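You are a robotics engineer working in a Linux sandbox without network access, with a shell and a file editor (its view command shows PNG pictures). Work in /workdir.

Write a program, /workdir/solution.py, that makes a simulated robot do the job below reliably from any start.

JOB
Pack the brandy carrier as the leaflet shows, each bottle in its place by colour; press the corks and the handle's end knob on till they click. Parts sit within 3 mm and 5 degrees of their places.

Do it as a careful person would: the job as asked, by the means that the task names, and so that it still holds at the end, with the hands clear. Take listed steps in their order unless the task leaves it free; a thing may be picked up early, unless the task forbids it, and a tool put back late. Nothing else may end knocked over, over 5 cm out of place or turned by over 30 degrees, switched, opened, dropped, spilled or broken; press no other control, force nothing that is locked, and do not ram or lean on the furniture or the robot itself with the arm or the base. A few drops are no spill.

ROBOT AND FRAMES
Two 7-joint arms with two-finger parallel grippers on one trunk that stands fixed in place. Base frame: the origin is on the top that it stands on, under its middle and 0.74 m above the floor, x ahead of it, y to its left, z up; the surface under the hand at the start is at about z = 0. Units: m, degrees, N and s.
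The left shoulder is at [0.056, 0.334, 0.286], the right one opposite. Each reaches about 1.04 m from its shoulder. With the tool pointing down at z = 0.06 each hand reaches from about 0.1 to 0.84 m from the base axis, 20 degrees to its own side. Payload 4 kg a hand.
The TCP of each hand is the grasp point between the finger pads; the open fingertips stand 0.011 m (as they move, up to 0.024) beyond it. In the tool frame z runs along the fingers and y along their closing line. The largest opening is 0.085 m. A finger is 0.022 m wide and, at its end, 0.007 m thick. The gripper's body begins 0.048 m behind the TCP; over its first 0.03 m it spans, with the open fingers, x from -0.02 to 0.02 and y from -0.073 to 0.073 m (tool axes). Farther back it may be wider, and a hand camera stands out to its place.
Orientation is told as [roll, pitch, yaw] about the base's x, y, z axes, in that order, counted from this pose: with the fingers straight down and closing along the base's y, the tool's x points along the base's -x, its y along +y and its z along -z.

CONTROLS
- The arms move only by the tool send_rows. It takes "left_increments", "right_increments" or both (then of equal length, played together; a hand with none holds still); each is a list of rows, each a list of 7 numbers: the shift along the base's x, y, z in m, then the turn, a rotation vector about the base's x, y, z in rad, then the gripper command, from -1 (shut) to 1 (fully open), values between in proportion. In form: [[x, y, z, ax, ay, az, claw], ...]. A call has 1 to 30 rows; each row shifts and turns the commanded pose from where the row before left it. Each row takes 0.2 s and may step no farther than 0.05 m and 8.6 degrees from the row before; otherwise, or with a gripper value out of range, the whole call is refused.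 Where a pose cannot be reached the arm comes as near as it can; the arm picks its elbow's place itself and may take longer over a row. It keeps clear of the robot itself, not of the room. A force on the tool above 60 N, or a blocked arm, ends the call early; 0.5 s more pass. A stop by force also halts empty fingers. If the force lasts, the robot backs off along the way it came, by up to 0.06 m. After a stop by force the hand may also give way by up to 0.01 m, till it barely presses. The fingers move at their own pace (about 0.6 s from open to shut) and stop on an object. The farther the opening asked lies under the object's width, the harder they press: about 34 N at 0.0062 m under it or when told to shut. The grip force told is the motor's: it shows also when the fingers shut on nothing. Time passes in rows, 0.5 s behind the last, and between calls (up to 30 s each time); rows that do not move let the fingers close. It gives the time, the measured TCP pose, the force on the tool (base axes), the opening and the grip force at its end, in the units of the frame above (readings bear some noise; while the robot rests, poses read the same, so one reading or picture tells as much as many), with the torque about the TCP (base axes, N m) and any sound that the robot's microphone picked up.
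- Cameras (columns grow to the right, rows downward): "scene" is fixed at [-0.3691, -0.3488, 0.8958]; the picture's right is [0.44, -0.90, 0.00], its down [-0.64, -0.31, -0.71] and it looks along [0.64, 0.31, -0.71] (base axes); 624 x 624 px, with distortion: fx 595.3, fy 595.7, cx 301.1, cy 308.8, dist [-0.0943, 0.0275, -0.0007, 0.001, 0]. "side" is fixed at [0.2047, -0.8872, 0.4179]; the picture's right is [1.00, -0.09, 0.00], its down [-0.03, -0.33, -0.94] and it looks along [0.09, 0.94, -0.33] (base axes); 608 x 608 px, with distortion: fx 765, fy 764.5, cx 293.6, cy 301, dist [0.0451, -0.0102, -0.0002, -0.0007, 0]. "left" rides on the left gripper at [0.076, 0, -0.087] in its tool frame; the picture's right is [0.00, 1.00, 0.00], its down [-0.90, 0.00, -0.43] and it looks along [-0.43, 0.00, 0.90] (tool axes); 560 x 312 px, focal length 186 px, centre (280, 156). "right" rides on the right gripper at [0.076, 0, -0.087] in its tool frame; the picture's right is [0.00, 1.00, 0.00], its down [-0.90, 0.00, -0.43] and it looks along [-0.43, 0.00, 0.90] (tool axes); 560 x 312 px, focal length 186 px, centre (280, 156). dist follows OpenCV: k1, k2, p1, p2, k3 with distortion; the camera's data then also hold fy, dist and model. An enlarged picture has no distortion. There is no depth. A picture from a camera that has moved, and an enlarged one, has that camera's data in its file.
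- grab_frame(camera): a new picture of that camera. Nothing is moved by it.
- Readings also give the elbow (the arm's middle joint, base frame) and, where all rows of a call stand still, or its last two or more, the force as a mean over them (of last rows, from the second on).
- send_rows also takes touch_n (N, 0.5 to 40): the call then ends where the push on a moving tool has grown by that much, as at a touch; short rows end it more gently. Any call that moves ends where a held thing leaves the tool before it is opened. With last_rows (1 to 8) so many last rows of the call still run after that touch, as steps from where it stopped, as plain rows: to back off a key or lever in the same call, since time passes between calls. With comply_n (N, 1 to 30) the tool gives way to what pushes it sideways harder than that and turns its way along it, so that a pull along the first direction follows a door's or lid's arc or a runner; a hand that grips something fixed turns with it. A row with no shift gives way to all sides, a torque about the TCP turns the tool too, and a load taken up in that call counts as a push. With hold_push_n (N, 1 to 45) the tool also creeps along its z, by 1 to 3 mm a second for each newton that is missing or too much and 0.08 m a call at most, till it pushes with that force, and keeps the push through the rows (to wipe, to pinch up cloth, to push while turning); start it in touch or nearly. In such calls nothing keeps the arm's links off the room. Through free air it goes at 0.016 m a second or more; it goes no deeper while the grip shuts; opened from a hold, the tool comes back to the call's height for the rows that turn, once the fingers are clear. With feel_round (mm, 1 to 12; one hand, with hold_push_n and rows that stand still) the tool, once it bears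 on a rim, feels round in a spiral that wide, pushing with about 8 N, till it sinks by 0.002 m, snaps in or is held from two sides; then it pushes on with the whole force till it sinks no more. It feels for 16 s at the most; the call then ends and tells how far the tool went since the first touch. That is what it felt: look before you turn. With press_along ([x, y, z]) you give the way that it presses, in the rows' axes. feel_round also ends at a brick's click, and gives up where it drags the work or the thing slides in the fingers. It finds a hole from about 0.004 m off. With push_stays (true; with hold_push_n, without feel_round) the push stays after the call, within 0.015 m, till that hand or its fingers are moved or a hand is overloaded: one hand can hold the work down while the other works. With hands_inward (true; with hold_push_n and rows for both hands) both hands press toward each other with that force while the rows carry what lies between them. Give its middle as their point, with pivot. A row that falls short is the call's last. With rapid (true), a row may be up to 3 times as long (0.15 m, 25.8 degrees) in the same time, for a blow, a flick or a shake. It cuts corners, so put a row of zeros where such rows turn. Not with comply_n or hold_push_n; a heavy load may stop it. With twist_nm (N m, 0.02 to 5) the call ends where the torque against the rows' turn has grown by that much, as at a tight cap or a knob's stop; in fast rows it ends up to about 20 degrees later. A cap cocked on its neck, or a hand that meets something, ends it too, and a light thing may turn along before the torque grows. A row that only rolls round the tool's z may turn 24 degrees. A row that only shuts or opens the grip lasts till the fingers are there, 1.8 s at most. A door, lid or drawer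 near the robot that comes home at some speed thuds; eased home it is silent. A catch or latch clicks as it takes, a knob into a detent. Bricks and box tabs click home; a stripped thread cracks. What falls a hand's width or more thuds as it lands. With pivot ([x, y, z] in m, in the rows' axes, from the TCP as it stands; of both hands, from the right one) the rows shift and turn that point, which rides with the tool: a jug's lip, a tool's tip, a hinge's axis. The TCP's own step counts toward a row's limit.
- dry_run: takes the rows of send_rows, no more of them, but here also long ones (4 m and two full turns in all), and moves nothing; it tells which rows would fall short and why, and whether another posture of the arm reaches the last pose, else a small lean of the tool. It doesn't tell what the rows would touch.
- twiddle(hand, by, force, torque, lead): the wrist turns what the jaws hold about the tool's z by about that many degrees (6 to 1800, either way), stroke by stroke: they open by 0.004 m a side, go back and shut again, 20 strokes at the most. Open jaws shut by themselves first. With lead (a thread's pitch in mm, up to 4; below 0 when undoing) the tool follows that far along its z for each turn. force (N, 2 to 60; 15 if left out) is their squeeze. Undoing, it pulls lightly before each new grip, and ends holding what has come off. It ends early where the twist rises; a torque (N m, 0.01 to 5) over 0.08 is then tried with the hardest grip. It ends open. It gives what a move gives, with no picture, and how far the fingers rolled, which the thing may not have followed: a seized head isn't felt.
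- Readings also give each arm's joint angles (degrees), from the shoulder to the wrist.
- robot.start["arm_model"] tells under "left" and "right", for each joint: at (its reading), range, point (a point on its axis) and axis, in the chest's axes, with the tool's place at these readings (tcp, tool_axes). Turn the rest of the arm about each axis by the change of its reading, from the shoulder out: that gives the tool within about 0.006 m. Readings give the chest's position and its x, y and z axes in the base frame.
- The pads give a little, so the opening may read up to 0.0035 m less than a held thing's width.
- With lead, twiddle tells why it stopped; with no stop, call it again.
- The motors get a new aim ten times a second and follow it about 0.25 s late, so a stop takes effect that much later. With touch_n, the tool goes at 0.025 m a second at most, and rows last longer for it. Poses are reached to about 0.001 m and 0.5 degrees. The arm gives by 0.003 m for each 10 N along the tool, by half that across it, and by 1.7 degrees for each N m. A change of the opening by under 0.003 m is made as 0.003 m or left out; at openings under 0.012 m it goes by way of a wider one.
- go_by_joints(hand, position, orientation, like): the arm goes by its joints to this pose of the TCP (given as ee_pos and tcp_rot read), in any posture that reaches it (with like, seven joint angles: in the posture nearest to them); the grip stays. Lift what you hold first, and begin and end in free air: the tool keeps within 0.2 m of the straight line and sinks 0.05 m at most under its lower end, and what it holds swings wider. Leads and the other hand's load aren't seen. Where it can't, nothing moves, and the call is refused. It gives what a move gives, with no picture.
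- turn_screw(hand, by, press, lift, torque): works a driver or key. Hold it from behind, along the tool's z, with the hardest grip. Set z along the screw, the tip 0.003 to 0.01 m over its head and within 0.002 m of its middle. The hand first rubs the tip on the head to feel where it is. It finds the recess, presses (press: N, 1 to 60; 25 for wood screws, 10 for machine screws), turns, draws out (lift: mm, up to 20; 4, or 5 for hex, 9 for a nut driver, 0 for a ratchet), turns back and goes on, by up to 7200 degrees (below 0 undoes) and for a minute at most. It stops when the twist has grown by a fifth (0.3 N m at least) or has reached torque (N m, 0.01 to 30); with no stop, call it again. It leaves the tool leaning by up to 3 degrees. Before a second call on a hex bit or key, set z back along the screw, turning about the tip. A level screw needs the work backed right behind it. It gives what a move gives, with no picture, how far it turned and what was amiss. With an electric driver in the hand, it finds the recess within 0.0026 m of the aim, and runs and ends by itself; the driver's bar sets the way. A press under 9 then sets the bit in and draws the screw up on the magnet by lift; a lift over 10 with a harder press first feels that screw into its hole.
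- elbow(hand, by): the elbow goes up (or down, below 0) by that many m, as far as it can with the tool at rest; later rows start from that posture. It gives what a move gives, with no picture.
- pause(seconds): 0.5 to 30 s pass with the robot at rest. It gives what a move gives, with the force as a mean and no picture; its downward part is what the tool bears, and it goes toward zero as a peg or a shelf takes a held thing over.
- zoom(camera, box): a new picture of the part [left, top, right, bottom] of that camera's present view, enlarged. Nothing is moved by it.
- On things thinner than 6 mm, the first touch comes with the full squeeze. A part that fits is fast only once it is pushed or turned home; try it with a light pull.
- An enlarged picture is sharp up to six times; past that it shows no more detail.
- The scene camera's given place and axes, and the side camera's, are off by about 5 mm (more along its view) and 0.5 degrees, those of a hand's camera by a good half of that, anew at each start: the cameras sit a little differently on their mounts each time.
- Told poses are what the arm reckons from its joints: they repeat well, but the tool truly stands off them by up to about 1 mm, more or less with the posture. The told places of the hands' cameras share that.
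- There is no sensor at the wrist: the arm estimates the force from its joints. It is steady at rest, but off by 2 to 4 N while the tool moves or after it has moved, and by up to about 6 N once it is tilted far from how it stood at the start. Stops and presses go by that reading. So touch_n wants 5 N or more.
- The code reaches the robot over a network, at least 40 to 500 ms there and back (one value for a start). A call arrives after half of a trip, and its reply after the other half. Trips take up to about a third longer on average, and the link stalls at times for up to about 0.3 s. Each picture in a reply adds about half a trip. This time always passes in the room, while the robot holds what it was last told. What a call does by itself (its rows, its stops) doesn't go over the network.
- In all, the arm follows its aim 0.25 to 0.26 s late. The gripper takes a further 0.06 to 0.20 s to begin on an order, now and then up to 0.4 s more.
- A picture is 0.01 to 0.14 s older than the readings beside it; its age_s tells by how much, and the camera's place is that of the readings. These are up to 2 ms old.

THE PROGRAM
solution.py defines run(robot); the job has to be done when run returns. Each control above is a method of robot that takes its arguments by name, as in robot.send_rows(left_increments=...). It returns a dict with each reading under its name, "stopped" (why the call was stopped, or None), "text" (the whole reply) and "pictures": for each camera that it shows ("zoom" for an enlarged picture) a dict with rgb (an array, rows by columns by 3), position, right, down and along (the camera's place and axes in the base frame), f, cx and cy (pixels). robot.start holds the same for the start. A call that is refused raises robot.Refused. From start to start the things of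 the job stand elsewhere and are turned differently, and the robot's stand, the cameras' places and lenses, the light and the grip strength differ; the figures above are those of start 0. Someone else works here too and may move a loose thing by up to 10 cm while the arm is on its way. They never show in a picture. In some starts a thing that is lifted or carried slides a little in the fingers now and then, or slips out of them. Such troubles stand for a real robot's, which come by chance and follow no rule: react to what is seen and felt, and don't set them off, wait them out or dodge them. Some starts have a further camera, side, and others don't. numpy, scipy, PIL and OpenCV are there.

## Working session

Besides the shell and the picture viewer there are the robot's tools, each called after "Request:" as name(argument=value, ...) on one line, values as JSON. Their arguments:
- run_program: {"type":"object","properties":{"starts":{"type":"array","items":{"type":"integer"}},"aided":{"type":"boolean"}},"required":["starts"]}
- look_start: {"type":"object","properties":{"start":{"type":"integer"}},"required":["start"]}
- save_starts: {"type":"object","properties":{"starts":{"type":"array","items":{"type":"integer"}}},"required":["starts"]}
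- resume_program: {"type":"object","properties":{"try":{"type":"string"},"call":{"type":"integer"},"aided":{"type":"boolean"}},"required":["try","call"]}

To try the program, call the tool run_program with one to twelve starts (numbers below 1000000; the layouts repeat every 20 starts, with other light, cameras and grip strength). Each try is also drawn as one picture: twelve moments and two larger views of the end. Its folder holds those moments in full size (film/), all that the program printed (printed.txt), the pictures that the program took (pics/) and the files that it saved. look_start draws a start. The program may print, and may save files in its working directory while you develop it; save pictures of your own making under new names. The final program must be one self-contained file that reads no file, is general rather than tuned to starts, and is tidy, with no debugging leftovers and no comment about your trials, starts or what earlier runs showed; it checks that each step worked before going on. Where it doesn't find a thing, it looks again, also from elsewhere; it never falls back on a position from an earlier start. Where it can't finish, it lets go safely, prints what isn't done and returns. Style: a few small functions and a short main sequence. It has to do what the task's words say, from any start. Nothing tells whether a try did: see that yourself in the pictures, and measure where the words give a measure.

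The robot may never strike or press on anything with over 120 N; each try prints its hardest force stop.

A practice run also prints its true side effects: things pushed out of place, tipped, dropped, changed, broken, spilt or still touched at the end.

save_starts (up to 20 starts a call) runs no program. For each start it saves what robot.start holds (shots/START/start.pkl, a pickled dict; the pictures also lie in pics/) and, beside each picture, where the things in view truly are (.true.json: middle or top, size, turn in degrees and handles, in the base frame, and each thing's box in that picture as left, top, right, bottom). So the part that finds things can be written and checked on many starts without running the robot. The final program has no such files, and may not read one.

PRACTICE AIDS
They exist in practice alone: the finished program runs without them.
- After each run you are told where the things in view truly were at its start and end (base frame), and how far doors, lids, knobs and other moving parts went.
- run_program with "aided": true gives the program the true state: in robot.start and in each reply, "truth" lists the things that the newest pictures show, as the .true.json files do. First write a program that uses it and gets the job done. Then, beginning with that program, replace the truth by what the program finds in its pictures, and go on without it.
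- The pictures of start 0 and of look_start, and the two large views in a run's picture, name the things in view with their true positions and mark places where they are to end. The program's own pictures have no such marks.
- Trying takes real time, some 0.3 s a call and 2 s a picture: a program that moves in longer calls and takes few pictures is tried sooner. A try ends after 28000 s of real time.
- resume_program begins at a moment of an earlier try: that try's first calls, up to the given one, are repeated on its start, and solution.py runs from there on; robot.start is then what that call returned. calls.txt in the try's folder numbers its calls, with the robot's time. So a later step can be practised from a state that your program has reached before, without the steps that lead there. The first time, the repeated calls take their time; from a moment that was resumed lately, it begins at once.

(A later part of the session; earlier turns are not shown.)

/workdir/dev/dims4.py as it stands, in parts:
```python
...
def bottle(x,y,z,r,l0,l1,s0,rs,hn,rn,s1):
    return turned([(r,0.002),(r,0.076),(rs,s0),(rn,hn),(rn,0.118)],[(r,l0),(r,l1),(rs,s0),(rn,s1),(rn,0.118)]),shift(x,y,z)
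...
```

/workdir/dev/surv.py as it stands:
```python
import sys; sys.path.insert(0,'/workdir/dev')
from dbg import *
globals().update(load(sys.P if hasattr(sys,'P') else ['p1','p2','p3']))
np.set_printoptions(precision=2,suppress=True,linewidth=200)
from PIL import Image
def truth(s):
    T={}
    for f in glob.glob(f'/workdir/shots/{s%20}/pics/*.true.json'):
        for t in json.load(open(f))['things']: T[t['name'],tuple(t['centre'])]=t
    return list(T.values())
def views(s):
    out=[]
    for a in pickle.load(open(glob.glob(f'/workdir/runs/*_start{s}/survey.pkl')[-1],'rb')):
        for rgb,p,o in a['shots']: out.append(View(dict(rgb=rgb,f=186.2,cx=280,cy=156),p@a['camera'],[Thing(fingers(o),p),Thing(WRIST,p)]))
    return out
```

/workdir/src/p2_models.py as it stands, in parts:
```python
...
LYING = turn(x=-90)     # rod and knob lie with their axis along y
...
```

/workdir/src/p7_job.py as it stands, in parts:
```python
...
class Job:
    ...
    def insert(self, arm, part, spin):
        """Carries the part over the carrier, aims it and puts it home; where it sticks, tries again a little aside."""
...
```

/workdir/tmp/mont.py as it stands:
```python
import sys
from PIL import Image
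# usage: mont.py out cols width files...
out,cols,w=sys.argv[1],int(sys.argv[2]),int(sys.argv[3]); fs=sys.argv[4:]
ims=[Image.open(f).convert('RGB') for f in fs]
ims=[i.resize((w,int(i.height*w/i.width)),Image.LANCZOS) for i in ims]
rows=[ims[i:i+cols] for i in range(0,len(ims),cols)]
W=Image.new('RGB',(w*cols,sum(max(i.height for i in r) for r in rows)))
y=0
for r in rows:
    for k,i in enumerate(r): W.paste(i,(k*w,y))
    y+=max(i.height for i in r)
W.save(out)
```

Request:
run_program(starts=[5,6,7,8,9,10,11,12])

```text
start 5: the program ran to its end; ended at 1746 s after 656 calls; force stops 0; side effects: carrier knob is still touched; picture: runs/011_start5/film.png
truly, at the start (base frame, m): bottle carrier middle [0.212, 0.055, 0.085], turned 78.0 degrees; divider card middle [0.37, -0.175, 0.029], turned 0.0 degrees; divider card middle [0.37, -0.225, 0.029], turned 0.0 degrees; plum brandy bottle middle [0.351, 0.329, 0.059], turned 10.0 degrees; quince brandy bottle middle [0.24, 0.388, 0.059], turned -64.0 degrees; sage brandy bottle middle [0.096, 0.07, 0.059], turned 3.0 degrees; cherry liqueur bottle middle [0.392, 0.215, 0.059], turned -3.0 degrees; walnut liqueur bottle middle [0.425, 0.151, 0.059], turned 114.0 degrees; fig brandy bottle middle [0.255, 0.216, 0.059], turned -129.0 degrees; handle rod middle [0.451, -0.3, 0.026], turned 0.0 degrees; cork middle [0.329, -0.313, 0.013], turned 126.0 degrees; cork middle [0.336, 0.07, 0.013], turned -23.0 degrees; cork middle [0.078, -0.148, 0.013], turned 88.0 degrees; cork middle [0.419, 0.049, 0.013], turned 103.0 degrees; cork middle [0.08, -0.035, 0.013], turned 105.0 degrees; cork middle [0.345, -0.034, 0.013], turned 122.0 degrees
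truly, at the end (base frame, m): bottle carrier middle [0.278, 0.097, 0.085], turned -81.0 degrees; divider card middle [0.281, 0.075, 0.033], turned 9.0 degrees; divider card middle [0.274, 0.12, 0.033], turned 8.0 degrees; plum brandy bottle middle [0.249, 0.138, 0.067], turned -90.0 degrees; quince brandy bottle middle [0.256, 0.094, 0.067], turned -116.0 degrees; sage brandy bottle middle [0.262, 0.05, 0.067], turned 102.0 degrees; cherry liqueur bottle middle [0.293, 0.144, 0.067], turned -68.0 degrees; walnut liqueur bottle middle [0.299, 0.1, 0.067], turned 109.0 degrees; fig brandy bottle middle [0.307, 0.057, 0.067], turned 14.0 degrees; handle rod middle [0.279, 0.094, 0.151], turned 9.0 degrees; cork middle [0.249, 0.138, 0.126], turned -167.0 degrees; cork middle [0.307, 0.057, 0.126], turned 26.0 degrees; cork middle [0.256, 0.094, 0.126], turned 95.0 degrees; cork middle [0.299, 0.1, 0.126], turned 66.0 degrees; cork middle [0.262, 0.05, 0.126], turned -123.0 degrees; cork middle [0.293, 0.144, 0.126], turned 117.0 degrees
the card does not go home
the left hand stopped on its way: stopped in row 4 (left hand): the held thing left the tool; the commanded pose is now the measured one
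the left hand stopped on its way: stopped in row 4 (left hand): the held thing left the tool; the commanded pose is now the measured one
the green bottle's cork keeps moving
the knob has slipped
the knob has slipped
Skipped knob the knob has slipped
Not done: the left hand has no clear way

start 6: the program ran to its end; ended at 1031 s after 407 calls; force stops 0; side effects: carrier knob is still touched; picture: runs/011_start6/film.png
truly, at the start (base frame, m): bottle carrier middle [0.191, 0.042, 0.085], turned 101.0 degrees; divider card middle [0.32, -0.175, 0.029], turned 0.0 degrees; divider card middle [0.32, -0.225, 0.029], turned 0.0 degrees; plum brandy bottle middle [0.332, 0.346, 0.059], turned -142.0 degrees; quince brandy bottle middle [0.127, 0.26, 0.059], turned -109.0 degrees; sage brandy bottle middle [0.184, 0.17, 0.059], turned 155.0 degrees; cherry liqueur bottle middle [0.341, 0.205, 0.059], turned -100.0 degrees; walnut liqueur bottle middle [0.343, -0.018, 0.059], turned -87.0 degrees; fig brandy bottle middle [0.257, 0.246, 0.059], turned -72.0 degrees; handle rod middle [0.401, -0.3, 0.026], turned 0.0 degrees; cork middle [0.124, -0.188, 0.013], turned -23.0 degrees; cork middle [0.055, -0.064, 0.013], turned -163.0 degrees; cork middle [0.093, 0.123, 0.013], turned -48.0 degrees; cork middle [0.447, -0.069, 0.013], turned 156.0 degrees; cork middle [0.288, 0.073, 0.013], turned -180.0 degrees; cork middle [0.307, -0.315, 0.013], turned 159.0 degrees
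truly, at the end (base frame, m): bottle carrier middle [0.42, 0.094, 0.085], turned -90.0 degrees; divider card middle [0.42, 0.072, 0.033], turned -1.0 degrees; divider card middle [0.42, 0.117, 0.033], turned -1.0 degrees; plum brandy bottle middle [0.397, 0.139, 0.067], turned 82.0 degrees; quince brandy bottle middle [0.127, 0.26, 0.059], turned -109.0 degrees; sage brandy bottle middle [0.398, 0.049, 0.067], turned 6.0 degrees; cherry liqueur bottle middle [0.442, 0.14, 0.067], turned -131.0 degrees; walnut liqueur bottle middle [0.442, 0.093, 0.067], turned -87.0 degrees; fig brandy bottle middle [0.442, 0.049, 0.067], turned 18.0 degrees; handle rod middle [0.421, 0.091, 0.151], turned 0.0 degrees; cork middle [0.442, 0.049, 0.126], turned -144.0 degrees; cork middle [0.055, -0.064, 0.013], turned -163.0 degrees; cork middle [0.398, 0.049, 0.126], turned 30.0 degrees; cork middle [0.442, 0.093, 0.126], turned 128.0 degrees; cork middle [0.442, 0.14, 0.126], turned -167.0 degrees; cork middle [0.397, 0.139, 0.126], turned 81.0 degrees
there is no room to move the yellow bottle
there is no room to move the yellow bottle
Skipped yellow bottle there is no room to move the yellow bottle
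the right hand stopped on its way: stopped in row 6 (right hand): the force on the tool changed by as much as was asked; the commanded pose now lies on the row's line, as far along as the tool got
the knob has slipped
Skipped knob the left hand has no clear way
Not done: the left hand has no clear way

start 7: the program ran to its end; ended at 944 s after 399 calls; force stops 0; side effects: none; picture: runs/011_start7/film.png
truly, at the start (base frame, m): bottle carrier middle [0.387, -0.005, 0.085], turned 85.0 degrees; divider card middle [0.42, -0.175, 0.029], turned 0.0 degrees; divider card middle [0.42, -0.225, 0.029], turned 0.0 degrees; plum brandy bottle middle [0.495, 0.333, 0.059], turned -107.0 degrees; quince brandy bottle middle [0.299, 0.37, 0.059], turned 107.0 degrees; sage brandy bottle middle [0.213, 0.028, 0.059], turned -16.0 degrees; cherry liqueur bottle middle [0.469, 0.258, 0.059], turned -106.0 degrees; walnut liqueur bottle middle [0.452, 0.119, 0.059], turned -137.0 degrees; fig brandy bottle middle [0.304, 0.134, 0.059], turned 84.0 degrees; handle rod middle [0.501, -0.3, 0.026], turned 0.0 degrees; cork middle [0.655, -0.116, 0.013], turned 143.0 degrees; cork middle [0.109, -0.146, 0.013], turned 140.0 degrees; cork middle [0.582, -0.181, 0.013], turned -112.0 degrees; cork middle [0.5, -0.075, 0.013], turned 115.0 degrees; cork middle [0.265, -0.065, 0.013], turned -53.0 degrees; cork middle [0.419, -0.361, 0.013], turned 45.0 degrees
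truly, at the end (base frame, m): bottle carrier middle [0.38, -0.021, 0.085], turned -90.0 degrees; divider card middle [0.38, -0.043, 0.033], turned 1.0 degrees; divider card middle [0.38, 0.002, 0.033], turned 0.0 degrees; plum brandy bottle middle [0.357, 0.023, 0.067], turned 159.0 degrees; quince brandy bottle middle [0.357, -0.021, 0.067], turned 49.0 degrees; sage brandy bottle middle [0.358, -0.066, 0.067], turned -48.0 degrees; cherry liqueur bottle middle [0.403, 0.023, 0.067], turned -150.0 degrees; walnut liqueur bottle middle [0.403, -0.022, 0.067], turned -166.0 degrees; fig brandy bottle middle [0.402, -0.065, 0.067], turned 9.0 degrees; handle rod middle [0.381, -0.024, 0.151], turned 0.0 degrees; cork middle [0.357, 0.023, 0.126], turned 169.0 degrees; cork middle [0.357, -0.021, 0.126], turned -171.0 degrees; cork middle [0.403, 0.023, 0.126], turned -65.0 degrees; cork middle [0.403, -0.022, 0.126], turned 146.0 degrees; cork middle [0.358, -0.066, 0.126], turned -67.0 degrees; cork middle [0.402, -0.065, 0.126], turned 121.0 degrees
the left hand has no clear way
the left hand has no clear way
Skipped knob the left hand has no clear way

start 8: the program ran to its end; ended at 943 s after 359 calls; force stops 1, the hardest at 72 N; side effects: carrier knob is still touched; picture: runs/011_start8/film.png
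truly, at the start (base frame, m): bottle carrier middle [0.278, -0.016, 0.085], turned 76.0 degrees; divider card middle [0.32, -0.175, 0.029], turned 0.0 degrees; divider card middle [0.32, -0.225, 0.029], turned 0.0 degrees; plum brandy bottle middle [0.356, 0.388, 0.059], turned -177.0 degrees; quince brandy bottle middle [0.234, 0.419, 0.059], turned 135.0 degrees; sage brandy bottle middle [0.292, 0.199, 0.059], turned -23.0 degrees; cherry liqueur bottle middle [0.318, 0.307, 0.059], turned -30.0 degrees; walnut liqueur bottle middle [0.386, 0.167, 0.059], turned 90.0 degrees; fig brandy bottle middle [0.159, 0.122, 0.059], turned 96.0 degrees; handle rod middle [0.401, -0.3, 0.026], turned 0.0 degrees; cork middle [0.009, -0.093, 0.013], turned 87.0 degrees; cork middle [0.197, -0.279, 0.013], turned -15.0 degrees; cork middle [0.122, -0.03, 0.013], turned 115.0 degrees; cork middle [0.498, -0.224, 0.013], turned 168.0 degrees; cork middle [0.181, -0.023, 0.013], turned 22.0 degrees; cork middle [0.374, -0.015, 0.013], turned -59.0 degrees
truly, at the end (base frame, m): bottle carrier middle [0.303, 0.005, 0.085], turned -89.0 degrees; divider card middle [0.303, -0.018, 0.033], turned 1.0 degrees; divider card middle [0.302, 0.028, 0.033], turned 1.0 degrees; plum brandy bottle middle [0.279, 0.048, 0.067], turned 34.0 degrees; quince brandy bottle middle [0.28, 0.005, 0.067], turned 62.0 degrees; sage brandy bottle middle [0.28, -0.04, 0.067], turned -53.0 degrees; cherry liqueur bottle middle [0.325, 0.05, 0.067], turned -90.0 degrees; walnut liqueur bottle middle [0.325, 0.005, 0.067], turned 61.0 degrees; fig brandy bottle middle [0.325, -0.039, 0.067], turned 83.0 degrees; handle rod middle [0.303, 0.001, 0.151], turned 1.0 degrees; cork middle [0.279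, 0.048, 0.126], turned 58.0 degrees; cork middle [0.325, -0.039, 0.126], turned -27.0 degrees; cork middle [0.28, -0.04, 0.126], turned -142.0 degrees; cork middle [0.325, 0.05, 0.126], turned -89.0 degrees; cork middle [0.28, 0.005, 0.126], turned 54.0 degrees; cork middle [0.325, 0.005, 0.126], turned 33.0 degrees
the knob has slipped
Skipped knob the left hand stopped on its way: stopped in row 26 (right hand): the force on the tool passed its limit at 72 N (the readings are from after the stop) (hand on the other arm); the commanded pose is now the measured one
Not done: the left hand has no clear way

start 9: the program ran to its end; ended at 1397 s after 533 calls; force stops 0; side effects: none; picture: runs/011_start9/film.png
truly, at the start (base frame, m): bottle carrier middle [0.363, -0.068, 0.085], turned -145.0 degrees; divider card middle [0.42, -0.275, 0.029], turned 0.0 degrees; divider card middle [0.42, -0.325, 0.029], turned 0.0 degrees; plum brandy bottle middle [0.416, 0.283, 0.059], turned -47.0 degrees; quince brandy bottle middle [0.138, 0.221, 0.059], turned 121.0 degrees; sage brandy bottle middle [0.297, 0.11, 0.059], turned -9.0 degrees; cherry liqueur bottle middle [0.467, 0.136, 0.059], turned 9.0 degrees; walnut liqueur bottle middle [0.426, 0.061, 0.059], turned -88.0 degrees; fig brandy bottle middle [0.124, 0.004, 0.059], turned 126.0 degrees; handle rod middle [0.501, -0.4, 0.026], turned 0.0 degrees; cork middle [0.566, -0.254, 0.013], turned -138.0 degrees; cork middle [0.213, -0.104, 0.013], turned -14.0 degrees; cork middle [0.558, -0.326, 0.013], turned 96.0 degrees; cork middle [0.283, -0.203, 0.013], turned 96.0 degrees; cork middle [0.563, -0.044, 0.013], turned -13.0 degrees; cork middle [0.197, -0.316, 0.013], turned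 159.0 degrees
truly, at the end (base frame, m): bottle carrier middle [0.379, -0.076, 0.085], turned -97.0 degrees; divider card middle [0.376, -0.098, 0.033], turned -7.0 degrees; divider card middle [0.381, -0.054, 0.033], turned -6.0 degrees; plum brandy bottle middle [0.362, -0.029, 0.067], turned 143.0 degrees; quince brandy bottle middle [0.356, -0.073, 0.067], turned 158.0 degrees; sage brandy bottle middle [0.351, -0.118, 0.067], turned -76.0 degrees; cherry liqueur bottle middle [0.406, -0.035, 0.067], turned -28.0 degrees; walnut liqueur bottle middle [0.401, -0.078, 0.067], turned -79.0 degrees; fig brandy bottle middle [0.396, -0.123, 0.067], turned 105.0 degrees; handle rod middle [0.378, -0.08, 0.151], turned -7.0 degrees; cork middle [0.396, -0.123, 0.126], turned -97.0 degrees; cork middle [0.356, -0.073, 0.126], turned 7.0 degrees; cork middle [0.401, -0.078, 0.126], turned 137.0 degrees; cork middle [0.362, -0.029, 0.126], turned -133.0 degrees; cork middle [0.406, -0.035, 0.126], turned 23.0 degrees; cork middle [0.351, -0.118, 0.126], turned -89.0 degrees
the card does not go home
the right hand stopped on its way: out of reachout of reach
the left hand has no clear way
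the left hand has no clear way
Skipped knob the left hand has no clear way

start 10: the program ran to its end; ended at 1224 s after 432 calls; force stops 0; side effects: none; picture: runs/011_start10/film.png
truly, at the start (base frame, m): bottle carrier middle [0.18, -0.006, 0.085], turned 96.0 degrees; divider card middle [0.42, -0.225, 0.029], turned 0.0 degrees; divider card middle [0.42, -0.275, 0.029], turned 0.0 degrees; plum brandy bottle middle [0.49, 0.143, 0.059], turned 35.0 degrees; quince brandy bottle middle [0.373, 0.378, 0.059], turned 29.0 degrees; sage brandy bottle middle [0.384, 0.018, 0.059], turned 104.0 degrees; cherry liqueur bottle middle [0.379, 0.259, 0.059], turned -65.0 degrees; walnut liqueur bottle middle [0.33, 0.133, 0.059], turned 82.0 degrees; fig brandy bottle middle [0.228, 0.181, 0.059], turned -24.0 degrees; handle rod middle [0.501, -0.35, 0.026], turned 0.0 degrees; cork middle [0.623, -0.184, 0.013], turned -124.0 degrees; cork middle [0.085, -0.116, 0.013], turned 85.0 degrees; cork middle [0.287, -0.124, 0.013], turned -175.0 degrees; cork middle [0.558, -0.14, 0.013], turned 139.0 degrees; cork middle [0.3, -0.386, 0.013], turned -165.0 degrees; cork middle [0.147, -0.18, 0.013], turned -147.0 degrees
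truly, at the end (base frame, m): bottle carrier middle [0.283, 0.014, 0.085], turned -91.0 degrees; divider card middle [0.282, -0.008, 0.033], turned 0.0 degrees; divider card middle [0.283, 0.036, 0.033], turned -1.0 degrees; plum brandy bottle middle [0.261, 0.06, 0.067], turned -127.0 degrees; quince brandy bottle middle [0.259, 0.014, 0.067], turned -30.0 degrees; sage brandy bottle middle [0.259, -0.031, 0.067], turned 129.0 degrees; cherry liqueur bottle middle [0.306, 0.059, 0.067], turned -114.0 degrees; walnut liqueur bottle middle [0.304, 0.013, 0.067], turned 82.0 degrees; fig brandy bottle middle [0.305, -0.03, 0.067], turned 64.0 degrees; handle rod middle [0.282, -0.005, 0.151], turned -1.0 degrees; cork middle [0.259, -0.031, 0.126], turned -9.0 degrees; cork middle [0.261, 0.06, 0.126], turned 36.0 degrees; cork middle [0.304, 0.013, 0.126], turned -38.0 degrees; cork middle [0.306, 0.059, 0.126], turned -177.0 degrees; cork middle [0.259, 0.014, 0.126], turned -102.0 degrees; cork middle [0.305, -0.03, 0.126], turned -137.0 degrees
the left hand has no clear way
the knob has slipped
Skipped knob the fingers missed the rod

start 11: the program ran to its end; ended at 1927 s after 789 calls; force stops 0; side effects: none; picture: runs/011_start11/film.png
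truly, at the start (base frame, m): bottle carrier middle [0.362, 0.057, 0.085], turned -94.0 degrees; divider card middle [0.42, -0.125, 0.029], turned 0.0 degrees; divider card middle [0.42, -0.175, 0.029], turned 0.0 degrees; plum brandy bottle middle [0.467, 0.342, 0.059], turned 101.0 degrees; quince brandy bottle middle [0.328, 0.498, 0.059], turned 23.0 degrees; sage brandy bottle middle [0.329, 0.249, 0.059], turned -152.0 degrees; cherry liqueur bottle middle [0.368, 0.334, 0.059], turned -56.0 degrees; walnut liqueur bottle middle [0.433, 0.261, 0.059], turned -170.0 degrees; fig brandy bottle middle [0.198, 0.275, 0.059], turned 94.0 degrees; handle rod middle [0.501, -0.25, 0.026], turned 0.0 degrees; cork middle [0.207, 0.088, 0.013], turned 118.0 degrees; cork middle [0.454, -0.018, 0.013], turned -134.0 degrees; cork middle [0.335, -0.273, 0.013], turned -44.0 degrees; cork middle [0.485, 0.114, 0.013], turned -72.0 degrees; cork middle [0.537, -0.019, 0.013], turned 87.0 degrees; cork middle [0.152, -0.216, 0.013], turned 75.0 degrees
truly, at the end (base frame, m): bottle carrier middle [0.348, 0.08, 0.085], turned -86.0 degrees; divider card middle [0.416, -0.125, 0.036], turned -1.0 degrees; divider card middle [0.346, 0.103, 0.033], turned 2.0 degrees; plum brandy bottle middle [0.322, 0.123, 0.067], turned -75.0 degrees; quince brandy bottle middle [0.326, 0.078, 0.067], turned -49.0 degrees; sage brandy bottle middle [0.328, 0.034, 0.067], turned 168.0 degrees; cherry liqueur bottle middle [0.366, 0.125, 0.067], turned -115.0 degrees; walnut liqueur bottle middle [0.37, 0.081, 0.067], turned 149.0 degrees; fig brandy bottle middle [0.373, 0.037, 0.067], turned 171.0 degrees; handle rod middle [0.348, 0.069, 0.151], turned 4.0 degrees; cork middle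 [0.326, 0.078, 0.126], turned 83.0 degrees; cork middle [0.37, 0.081, 0.126], turned -174.0 degrees; cork middle [0.322, 0.123, 0.126], turned 97.0 degrees; cork middle [0.366, 0.125, 0.126], turned -98.0 degrees; cork middle [0.373, 0.037, 0.126], turned 64.0 degrees; cork middle [0.328, 0.034, 0.126], turned 80.0 degrees
the card does not go home
the card does not go home
Skipped card the card does not go home
the blue bottle's cork has slipped
the yellow bottle's cork has slipped
the yellow bottle's cork has slipped
the knob has slipped
the knob has slipped
Skipped knob the knob has slipped

start 12: the program ran to its end; ended at 1895 s after 745 calls; force stops 0; side effects: none; picture: runs/011_start12/film.png
truly, at the start (base frame, m): bottle carrier middle [0.397, 0.057, 0.085], turned 123.0 degrees; divider card middle [0.42, -0.125, 0.029], turned 0.0 degrees; divider card middle [0.42, -0.175, 0.029], turned 0.0 degrees; plum brandy bottle middle [0.506, 0.302, 0.059], turned 133.0 degrees; quince brandy bottle middle [0.272, 0.296, 0.059], turned -149.0 degrees; sage brandy bottle middle [0.303, 0.184, 0.059], turned -91.0 degrees; cherry liqueur bottle middle [0.412, 0.386, 0.059], turned 7.0 degrees; walnut liqueur bottle middle [0.516, 0.061, 0.059], turned 174.0 degrees; fig brandy bottle middle [0.403, 0.197, 0.059], turned 103.0 degrees; handle rod middle [0.501, -0.25, 0.026], turned 0.0 degrees; cork middle [0.167, -0.028, 0.013], turned -114.0 degrees; cork middle [0.346, -0.202, 0.011], turned -105.0 degrees; cork middle [0.107, -0.238, 0.013], turned -56.0 degrees; cork middle [0.624, -0.257, 0.013], turned 103.0 degrees; cork middle [0.206, 0.047, 0.013], turned 58.0 degrees; cork middle [0.252, 0.082, 0.013], turned -178.0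 degrees
truly, at the end (base frame, m): bottle carrier middle [0.38, 0.038, 0.085], turned -88.0 degrees; divider card middle [0.413, -0.125, 0.036], turned -1.0 degrees; divider card middle [0.38, 0.06, 0.033], turned 2.0 degrees; plum brandy bottle middle [0.356, 0.081, 0.067], turned -45.0 degrees; quince brandy bottle middle [0.358, 0.037, 0.067], turned -176.0 degrees; sage brandy bottle middle [0.359, -0.007, 0.067], turned -118.0 degrees; cherry liqueur bottle middle [0.401, 0.083, 0.067], turned -67.0 degrees; walnut liqueur bottle middle [0.402, 0.037, 0.067], turned 162.0 degrees; fig brandy bottle middle [0.405, -0.007, 0.067], turned 0.0 degrees; handle rod middle [0.381, 0.033, 0.151], turned 2.0 degrees; cork middle [0.405, -0.007, 0.126], turned -112.0 degrees; cork middle [0.346, -0.202, 0.011], turned -105.0 degrees; cork middle [0.02, -0.205, 0.012], turned -83.0 degrees; cork middle [0.401, 0.083, 0.126], turned 165.0 degrees; cork middle [0.358, 0.037, 0.126], turned 34.0 degrees; cork middle [0.402, 0.037, 0.126], turned 170.0 degrees
the card does not go home
the card does not go home
Skipped card the card does not go home
the left hand stopped on its way: stopped in row 13 (left hand): the held thing left the tool; the commanded pose is now the measured one
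the purple bottle's cork is not where it was
Skipped purple bottle's cork the purple bottle's cork is not where it was
the green bottle's cork is not where it was
the green bottle's cork is not where it was
Skipped green bottle's cork the green bottle's cork is not where it was
the knob has slipped
the knob has slipped
Skipped knob the knob has slipped
```

```bash
cd /workdir
awk '/^pack card/{c++} c==1' runs/011_start11/log.txt | head -60 | cut -c1-230
```

```text
pack card
plan card  
  plan right pick [ 392.8 -172.    60.5] h0.0 t4.0 put [314.5 103.2  61.8] h0.1 t4.0 cpu 0.3
  134.4 l n28  -> [260.4 489.8 380. ] h40.3 t10.5 err[ 0.4 -0.2  0.   0.3 -0.4  0.3] F[0. 0. 2.] w17.7 g0 e54  
take right card 
  136.0 r n1  -> [ 260.1 -489.1  380.7] h-39.9 t10.1 err[ 0.   0.  -0.1 -0.1 -0.1  0. ] F[ 0. -1.  0.] w26.9 g0 e46  
  144.3 r n28  -> [ 392.5 -171.9  105.9] h-0.2 t4.0 err[-0.4  0.1  0.4  0.   0.  -0.2] F[ 1. -0.  1.] w26.9 g0 e26  
  fit9 card share 1.00 d[ 0.86 -2.84 -0.02  0.    0.    0.  ] at [ 419.86 -174.84    3.98] yaw 0.0 cpu 0.1
  148.0 r n3 {'touch_n': 7} -> [ 393.4 -174.7   59.8] h0.2 t4.0 err[-0.3  0.2 -0.6  0.   0.   0.2] F[ 2. -1.  2.] w26.9 g0 e22  
  149.3 r n1  -> [ 393.5 -174.7   60.1] h0.3 t4.1 err[ 0.1  0.   0.3  0.  -0.1  0.1] F[ 2. -1.  3.] w2.7 g19 e23  
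insert right card 
  154.3 r n16  -> [314.6 103.1 237.9] h0.3 t4.1 err[ 0.3 -0.2  0.4 -0.  -0.  -0.1] F[ 2. -0.  2.] w2.7 g19 e40  
  fit10 carrier share 0.74 d[1.02 0.13 2.   0.   0.   0.38] at [340.82  79.72  -0.63] yaw -89.5 cpu 0.4
  fit11 card share 1.00 d[-0.51 -0.12 -0.3   0.42  0.3  -0.28] at [340.48 103.24 182.57] yaw 0.3 cpu 0.1
  156.2 r n1  -> [314.6 102.7 239.3] h0.3 t3.8 err[-0.2  0.6  0.1  0.  -0.  -0.2] F[ 0. -2.  2.] w2.7 g19 e40  
  162.0 r n1 {'touch_n': 7} -> [315.1 101.9 118.7] h0.8 t3.7 err[ 0.3 -0.2 -0.5 -0.1  0.1  0.3] F[ 0. -1.  3.] w2.7 g19 e42  
  fit12 carrier share 0.77 d[-0.08  0.33  0.85  0.    0.    0.02] at [341.15  79.81   0.22] yaw -89.5 cpu 0.7
  fit13 card share 0.84 d[ 0.16  0.16  0.22  0.17  0.74 -0.13] at [341.91 102.57  63.66] yaw 0.9 cpu 0.3
  165.1 r n1  -> [314.4 103.  120.8] h0.3 t3.0 err[-0.6  0.7  0.5  0.1  0.1 -0.1] F[ 2. -1.  1.] w2.7 g19 e47  
push_home right card 
  167.0 r n1 {'touch_n': 7} -> [314.  102.7 115. ] h0.3 t3.0 err[-0.4 -0.3 58.7  0.   0.   0. ] F[ 2. -2.  3.] w2.7 g19 e46 stopped in row 6: the force on the tool changed by as mu 
  168.2 r n1 {'touch_n': 7} -> [315.5 102.4 120. ] h0.3 t3.0 err[ 0.5  0.1 -0.3  0.1  0.1 -0.1] F[ 1. -1.  0.] w2.7 g19 e46  
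  fit14 carrier share 0.78 d[ 0.41  0.15  0.02  0.    0.   -0.07] at [341.3   79.4    0.24] yaw -89.6 cpu 0.7
  fit15 card share 0.78 d[-0.11 -0.11 -0.26  0.1   0.57  0.05] at [341.92 102.15  63.43] yaw 0.4 cpu 0.3
  171.3 r n1  -> [316.4 101.3 119.8] h0.3 t2.7 err[ 0.1 -0.6 -0.2 -0.2 -0.2 -0. ] F[ 2. -1.  1.] w2.7 g19 e46  
push_home right card 
  178.0 r n1 {'touch_n': 7} -> [316.3 102.2  65.2] h0.3 t2.8 err[-0.1  0.9  9.3  0.  -0.1 -0. ] F[ 0. -0.  4.] w2.7 g19 e45 stopped in row 3: the force on the tool changed by as mu 
release right
  179.7 r n1  -> [316.7 101.8  65. ] h0.3 t2.4 err[ 0.4 -0.4 -0.2  0.3  0.4  0. ] F[ 1. -1.  2.] w12.9 g0 e46  
  181.2 r n1  -> [315.9 101.4 110.1] h0.3 t2.4 err[-0.8 -0.4  0.1  0.   0.   0. ] F[ 1. -1.  1.] w12.9 g0 e46  
  fit16 card share 0.89 d[-0.28 -0.23  0.67  0.05 -0.12 -0.13] at [340.86 101.67   8.67] yaw 0.3 cpu 0.2
```

View /workdir/runs/011_start12/film.png

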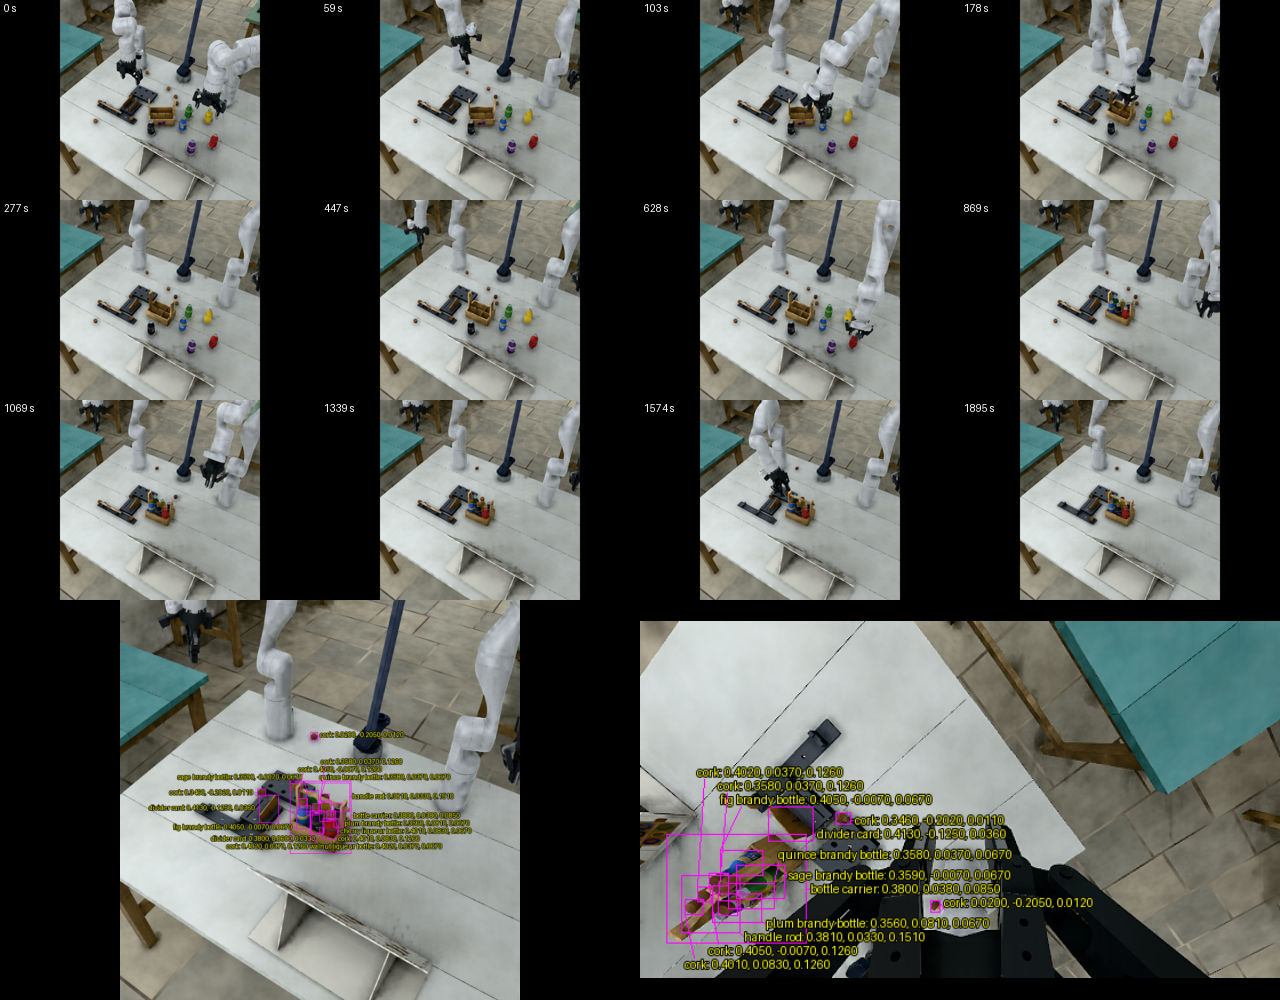

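```bash
cd /workdir; cat > tmp/t2.py <<'EOF'
import sys; sys.path.insert(0,'/workdir/dev')
from layout import *
for s in range(20):
    T=truth(s); rod=[t for t in T if 'rod' in t['name']][0]
    print(s,len([t for t in T if t['name']=='cork']),[(t['name'],t['centre'],t['size']) for t in T if (t['name']=='cork' and abs(t['centre'][2]-.0125)>.0008) or ('bottle' in t['name'] and 'carrier' not in t['name'] and abs(t['centre'][2]-.059)>.001)], rod['centre'])
EOF
python3 tmp/t2.py; awk '/^pack card/{c++} c==2' runs/011_start11/log.txt | grep -v "^  fit.*carrier" | head -70 | cut -c1-200
```

```text
0 6 [] [0.401, -0.2, 0.026]
1 6 [] [0.501, -0.25, 0.026]
2 6 [] [0.501, -0.25, 0.026]
3 6 [] [0.501, -0.15, 0.026]
4 6 [] [0.501, -0.2, 0.026]
5 6 [] [0.451, -0.3, 0.026]
6 6 [] [0.401, -0.3, 0.026]
7 6 [] [0.501, -0.3, 0.026]
8 6 [] [0.401, -0.3, 0.026]
9 6 [] [0.501, -0.4, 0.026]
10 6 [] [0.501, -0.35, 0.026]
11 6 [] [0.501, -0.25, 0.026]
12 6 [('cork', [0.346, -0.202, 0.011], [0.024, 0.024, 0.025])] [0.501, -0.25, 0.026]
13 6 [] [0.501, -0.4, 0.026]
14 6 [] [0.501, -0.2, 0.026]
15 6 [('cork', [0.186, -0.236, 0.01], [0.024, 0.024, 0.025])] [0.451, -0.25, 0.026]
16 6 [('cork', [0.368, -0.264, 0.01], [0.024, 0.024, 0.025])] [0.501, -0.3, 0.026]
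17 6 [] [0.501, -0.35, 0.026]
18 6 [] [0.501, -0.35, 0.026]
19 6 [] [0.501, -0.25, 0.026]
pack card
plan card  
  plan right pick [ 392.8 -122.    60.5] h0.0 t4.0 put [315.3  56.7  64.5] h0.4 t4.0 cpu 0.3
take right card 
  183.3 r n1  -> [316.2 101.8 110.5] h0.3 t2.4 err[0.1 0.2 0.  0.  0.  0. ] F[ 1. -1.  1.] w26.9 g0 e45  
  188.0 r n16  -> [ 393.3 -122.1  105.6] h0.3 t4.0 err[ 0.5 -0.1  0.2  0.   0.   0.3] F[-1. -2.  3.] w26.9 g0 e29  
  fit17 card share 0.98 d[ 0.81 -3.02 -0.01  0.    0.   -0.05] at [ 419.81 -125.02    3.99] yaw -0.1 cpu 0.1
  191.7 r n3 {'touch_n': 7} -> [ 393.4 -124.3   60.5] h-0.2 t4.1 err[-0.2  0.7  0.  -0.  -0.1 -0.1] F[ 1. -1.  1.] w26.9 g0 e30  
  193.0 r n1  -> [ 393.6 -124.6   60.4] h-0.2 t4.1 err[ 0.2 -0.3 -0.1  0.   0.   0. ] F[ 1. -2.  1.] w2.7 g19 e30  
insert right card 
  197.4 r n13  -> [314.9  56.5 240.8] h0.2 t4.0 err[-0.3 -0.6  0.4 -0.1  0.1 -0.1] F[ 2. -1. -0.] w2.7 g19 e41  
  fit19 card share 0.96 d[-0.01 -0.23 -0.5   0.46  2.1   0.07] at [343.23  56.95 185.98] yaw 0.3 cpu 0.1
  199.3 r n1  -> [315.9  58.3 239.9] h-0.2 t1.9 err[0.1 0.4 0.1 0.1 0.1 0.4] F[ 2. -1.  2.] w2.7 g19 e42  
  205.1 r n1 {'touch_n': 7} -> [316.3  58.1 119.9] h-0.7 t1.9 err[ 0.5  0.2  0.1  0.1  0.1 -0.1] F[ 0. -1.  1.] w2.7 g20 e46  
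  fit21 card share 0.80 d[-0.05  0.04 -0.38  0.09  0.63  0.01] at [342.21  58.17  64.15] yaw -0.7 cpu 0.3
  208.1 r n1  -> [315.1  58.5 119.2] h-0.7 t1.6 err[-0.7  0.4 -0.3 -0.3 -0.2 -0.2] F[-1. -1.  0.] w2.7 g19 e50  
push_home right card 
  209.8 r n1 {'touch_n': 7} -> [315.5  58.9 113.4] h-0.7 t1.6 err[ 0.4  0.4 58.1  0.1 -0.   0. ] F[ 2. -0.  3.] w2.7 g19 e50 stopped in row 5: the force on the tool changed by as mu 
  211.0 r n1 {'touch_n': 7} -> [315.5  57.4 119.3] h-0.2 t1.2 err[-0.3 -0.7 -0.2 -0.   0.2  0.3] F[ 1. -1. -0.] w2.7 g19 e51  
  fit23 card share 0.84 d[-0.02  0.01 -0.2   0.01  0.53 -0.03] at [342.17  57.    64.47] yaw -0.1 cpu 0.3
  214.0 r n1  -> [317.1  57.6 119.4] h-0.3 t1.2 err[ 0.1 -0.1 -0.  -0.  -0.4  0.1] F[-0. -0.  0.] w2.7 g20 e50  
push_home right card 
  215.9 r n1 {'touch_n': 7} -> [317.1  58.  113.6] h-0.2 t1.1 err[ 0.   0.4 58.3  0.   0.1  0.1] F[ 1. -1.  3.] w2.7 g19 e51 stopped in row 6: the force on the tool changed by as mu 
  217.1 r n1 {'touch_n': 7} -> [316.7  57.2 118.9] h-0.7 t0.7 err[ 0.7 -0.5 -0.5  0.3  0.1 -0.3] F[ 1. -2.  2.] w2.7 g19 e51  
  fit25 card share 0.83 d[-0.1  -0.05 -0.03 -0.02  0.1   0.01] at [342.84  57.02  63.82] yaw -0.6 cpu 0.3
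  220.1 r n1  -> [315.2  57.9 119.6] h-0.2 t0.4 err[-0.7  0.5  0.3 -0.2  0.3 -0.1] F[ 1. -2.  2.] w2.7 g19 e51  
push_home right card 
  222.2 r n1 {'touch_n': 7} -> [315.4  57.9 113.6] h-0.2 t0.4 err[ 0.2  0.  58.2  0.   0.   0. ] F[ 1. -2.  2.] w2.7 g19 e52 stopped in row 7: the force on the tool changed by as mu 
  223.4 r n1 {'touch_n': 7} -> [316.9  57.2 119.2] h-0.2 t1.1 err[-0.  -0.2 -0.1 -0.1 -0.4 -0.1] F[ 0. -2.  0.] w2.7 g18 e50  
  fit27 card share 0.78 d[-0.01  0.04  0.03  0.01 -0.07 -0.09] at [343.29  56.86  64.12] yaw 0.0 cpu 0.3
  226.4 r n1  -> [317.2  58.7 119.4] h0.3 t0.7 err[0.3 0.4 0.1 0.3 0.1 0.4] F[-0. -2.  1.] w2.7 g19 e51  
push_home right card 
  228.4 r n1 {'touch_n': 7} -> [316.6  58.4 113.8] h0.3 t0.7 err[-0.6 -0.3 58.5 -0.1 -0.  -0. ] F[ 0. -0.  1.] w2.7 g19 e52 stopped in row 6: the force on the tool changed by as mu 
  229.6 r n1 {'touch_n': 7} -> [317.3  57.6 119.2] h-0.2 t0.7 err[ 0.4  0.3 -0.1  0.2  0.1 -0.1] F[ 2. -1.  0.] w2.7 g19 e51  
  fit29 card share 0.77 d[ 0.24  0.09 -0.07 -0.03 -0.1  -0.  ] at [343.33  57.22  63.72] yaw 0.0 cpu 0.3
  232.6 r n1  -> [316.6  56.4 119.2] h-0.1 t1.1 err[-0.3  0.2 -0.1 -0.2 -0.2 -0.2] F[ 2. -1.  0.] w2.7 g19 e50  
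push_home right card 
  234.5 r n1 {'touch_n': 7} -> [317.   55.9 113.9] h-0.1 t1.1 err[ 0.4 -0.5 58.7  0.   0.   0. ] F[ 1. -1.  2.] w2.7 g20 e50 stopped in row 6: the force on the tool changed by as mu 
  235.7 r n1 {'touch_n': 7} -> [316.7  57.1 118.7] h0.4 t1.1 err[-0.2 -0.1 -0.6 -0.2 -0.2  0.3] F[ 2. -3.  0.] w2.7 g19 e50  
  fit31 card share 0.81 d[-0.1  -0.06 -0.04  0.03 -0.03  0.  ] at [342.84  57.63  63.53] yaw 0.5 cpu 0.3
  238.7 r n1  -> [318.9  57.5 119.6] h-0.2 t0.7 err[-0.1  0.2  0.2  0.2  0.2 -0.3] F[ 2. -1.  1.] w2.7 g19 e51  
push_home right card 
  240.7 r n1 {'touch_n': 7} -> [319.3  57.7 113.5] h-0.1 t0.7 err[ 0.4  0.2 58.  -0.  -0.   0.1] F[ 0. -2.  2.] w2.7 g19 e50 stopped in row 6: the force on the tool changed by as mu 
  241.8 r n1 {'touch_n': 7} -> [316.1  56.6 119.3] h0.4 t1.1 err[-0.9 -0.7 -0.1 -0.1 -0.2  0.3] F[ 0. -1.  1.] w2.7 g19 e49  
  fit33 card share 0.77 d[ 0.03 -0.02  0.08 -0.02 -0.1   0.05] at [342.65  56.13  63.61] yaw 0.4 cpu 0.3
  244.7 r n1  -> [316.8  56.3 118.8] h0.3 t1.1 err[ 0.6  0.  -0.3 -0.1 -0.1 -0.5] F[ 0. -1.  1.] w2.7 g19 e49  
push_home right card 
  246.7 r n1 {'touch_n': 7} -> [317.1  57.  113.4] h0.4 t1.0 err[ 0.3  0.7 58.3 -0.1  0.1  0.1] F[ 1. -2.  1.] w2.7 g19 e49 stopped in row 6: the force on the tool changed by as mu 
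  250.3 r n2  -> [317.6  55.9 238.7] h0.8 t0.7 err[-0.6 -0.4 -0.4  0.1  0.3  0. ] F[ 2. -1.  0.] w2.7 g19 e44  
TROUBLE in insert: the card does not go home
TROUBLE in pack: the card does not go home
let_go
  251.2 r n1  -> [317.6  55.9 238.6] h0.8 t0.7 err[ 0.   0.  -0.1  0.   0.   0. ] F[ 2. -1.  0.] w2.7 g19 e44  
set_down right 
  258.1 r n24  -> [ 393.8 -124.6   88.9] h-0.0 t1.3 err[ 0.1  0.3 -0.4  0.1 -0.3  0.2] F[ 1. -1.  2.] w2.7 g19 e42  
  261.0 r n1 {'touch_n': 6} -> [ 393.6 -124.7   73.3] h-0.0 t1.2 err[-0.1  0.2 22.  -0.  -0.2  0.2] F[ 1. -1.  2.] w2.7 g19 e41 stopped in row 1: the force on the tool changed by as mu 
release right
  262.2 r n1  -> [ 393.7 -124.6   73.2] h-0.0 t1.2 err[ 0.1  0.1 -0.1  0.1  0.   0. ] F[ 1. -1.  2.] w12.9 g0 e41  
  263.7 r n1  -> [ 393.9 -125.   118.4] h-0.0 t1.2 err[ 0.2 -0.4  0.2  0.   0.   0. ] F[-1. -0. -0.] w12.9 g0 e41  
  264.6 l n1  -> [260.4 489.8 380.1] h40.3 t10.4 err[0.  0.  0.1 0.  0.1 0. ] F[0. 0. 2.] w17.7 g0 e54  
look_round
  273.0 r n28  -> [ 260.1 -489.5  379.1] h-40.2 t9.9 err[ 0.1  0.5 -0.9 -0.   0.1 -0.2] F[ 0. -2.  1.] w12.9 g0 e32  
  278.5 r n22  -> [ 360.1 -280.2  380.1] h0.2 t15.1 err[ 0.1 -0.2  0.1  0.2 -0.1  0.2] F[ 2. -0.  2.] w12.9 g0 e25  
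  287.2 r n19  -> [340.1 -50.4 380.1] h124.9 t15.0 err[ 0.1 -0.4  0.1  0.1 -0.2 -0.1] F[-1. -1.  0.] w12.9 g0 e35  
  292.8 r n22  -> [479.7 -59.4 380. ] h10.2 t5.2 err[-0.3  0.6  0.   0.1 -0.2  0.2] F[ 1. -0.  1.] w12.9 g0 e11  
  300.9 r n31  -> [ 260.2 -490.8  380.2] h-39.9 t10.0 err[ 0.2 -0.8  0.2  0.2 -0.2  0.1] F[ 3. -2.  1.] w12.9 g0 e70  
  303.0 l n7  -> [260.5 489.9 380. ] h39.8 t9.9 err[ 0.5 -0.1  0.  -0.1  0.1 -0.2] F[0. 0. 1.] w17.7 g0 e54  
  308.6 l n22  -> [359.3 280.7 379.6] h0.3 t15.2 err[-0.7  0.7 -0.4 -0.2 -0.2  0.3] F[1. 2. 2.] w17.7 g0 e10  
  317.2 l n19  -> [340.2  50.1 380. ] h234.8 t14.7 err[ 0.2  0.1  0.   0.2 -0.3 -0.2] F[ 0. -0. -1.] w17.7 g0 e25  
  322.8 l n22  -> [480.1  59.2 380.6] h-10.2 t5.0 err[ 0.1 -0.8  0.6  0.1 -0.  -0.2] F[-1.  1.  1.] w17.7 g0 e1  
```

```bash
cd /workdir; python3 tmp/mont.py tmp/m.png 2 800 runs/011_start11/fit024.jpg runs/011_start11/fit025.jpg; ls runs/011_start11/pics | sed -n 30,50p
```

```text
043_left.png
046_left.json
046_left.png
049_zoom.json
049_zoom.png
053_zoom.json
053_zoom.png
062_zoom.json
062_zoom.png
070_zoom.json
070_zoom.png
075_zoom.json
075_zoom.png
078_zoom.json
078_zoom.png
079_zoom.json
079_zoom.png
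084_zoom.json
084_zoom.png
085_zoom.json
085_zoom.png
```

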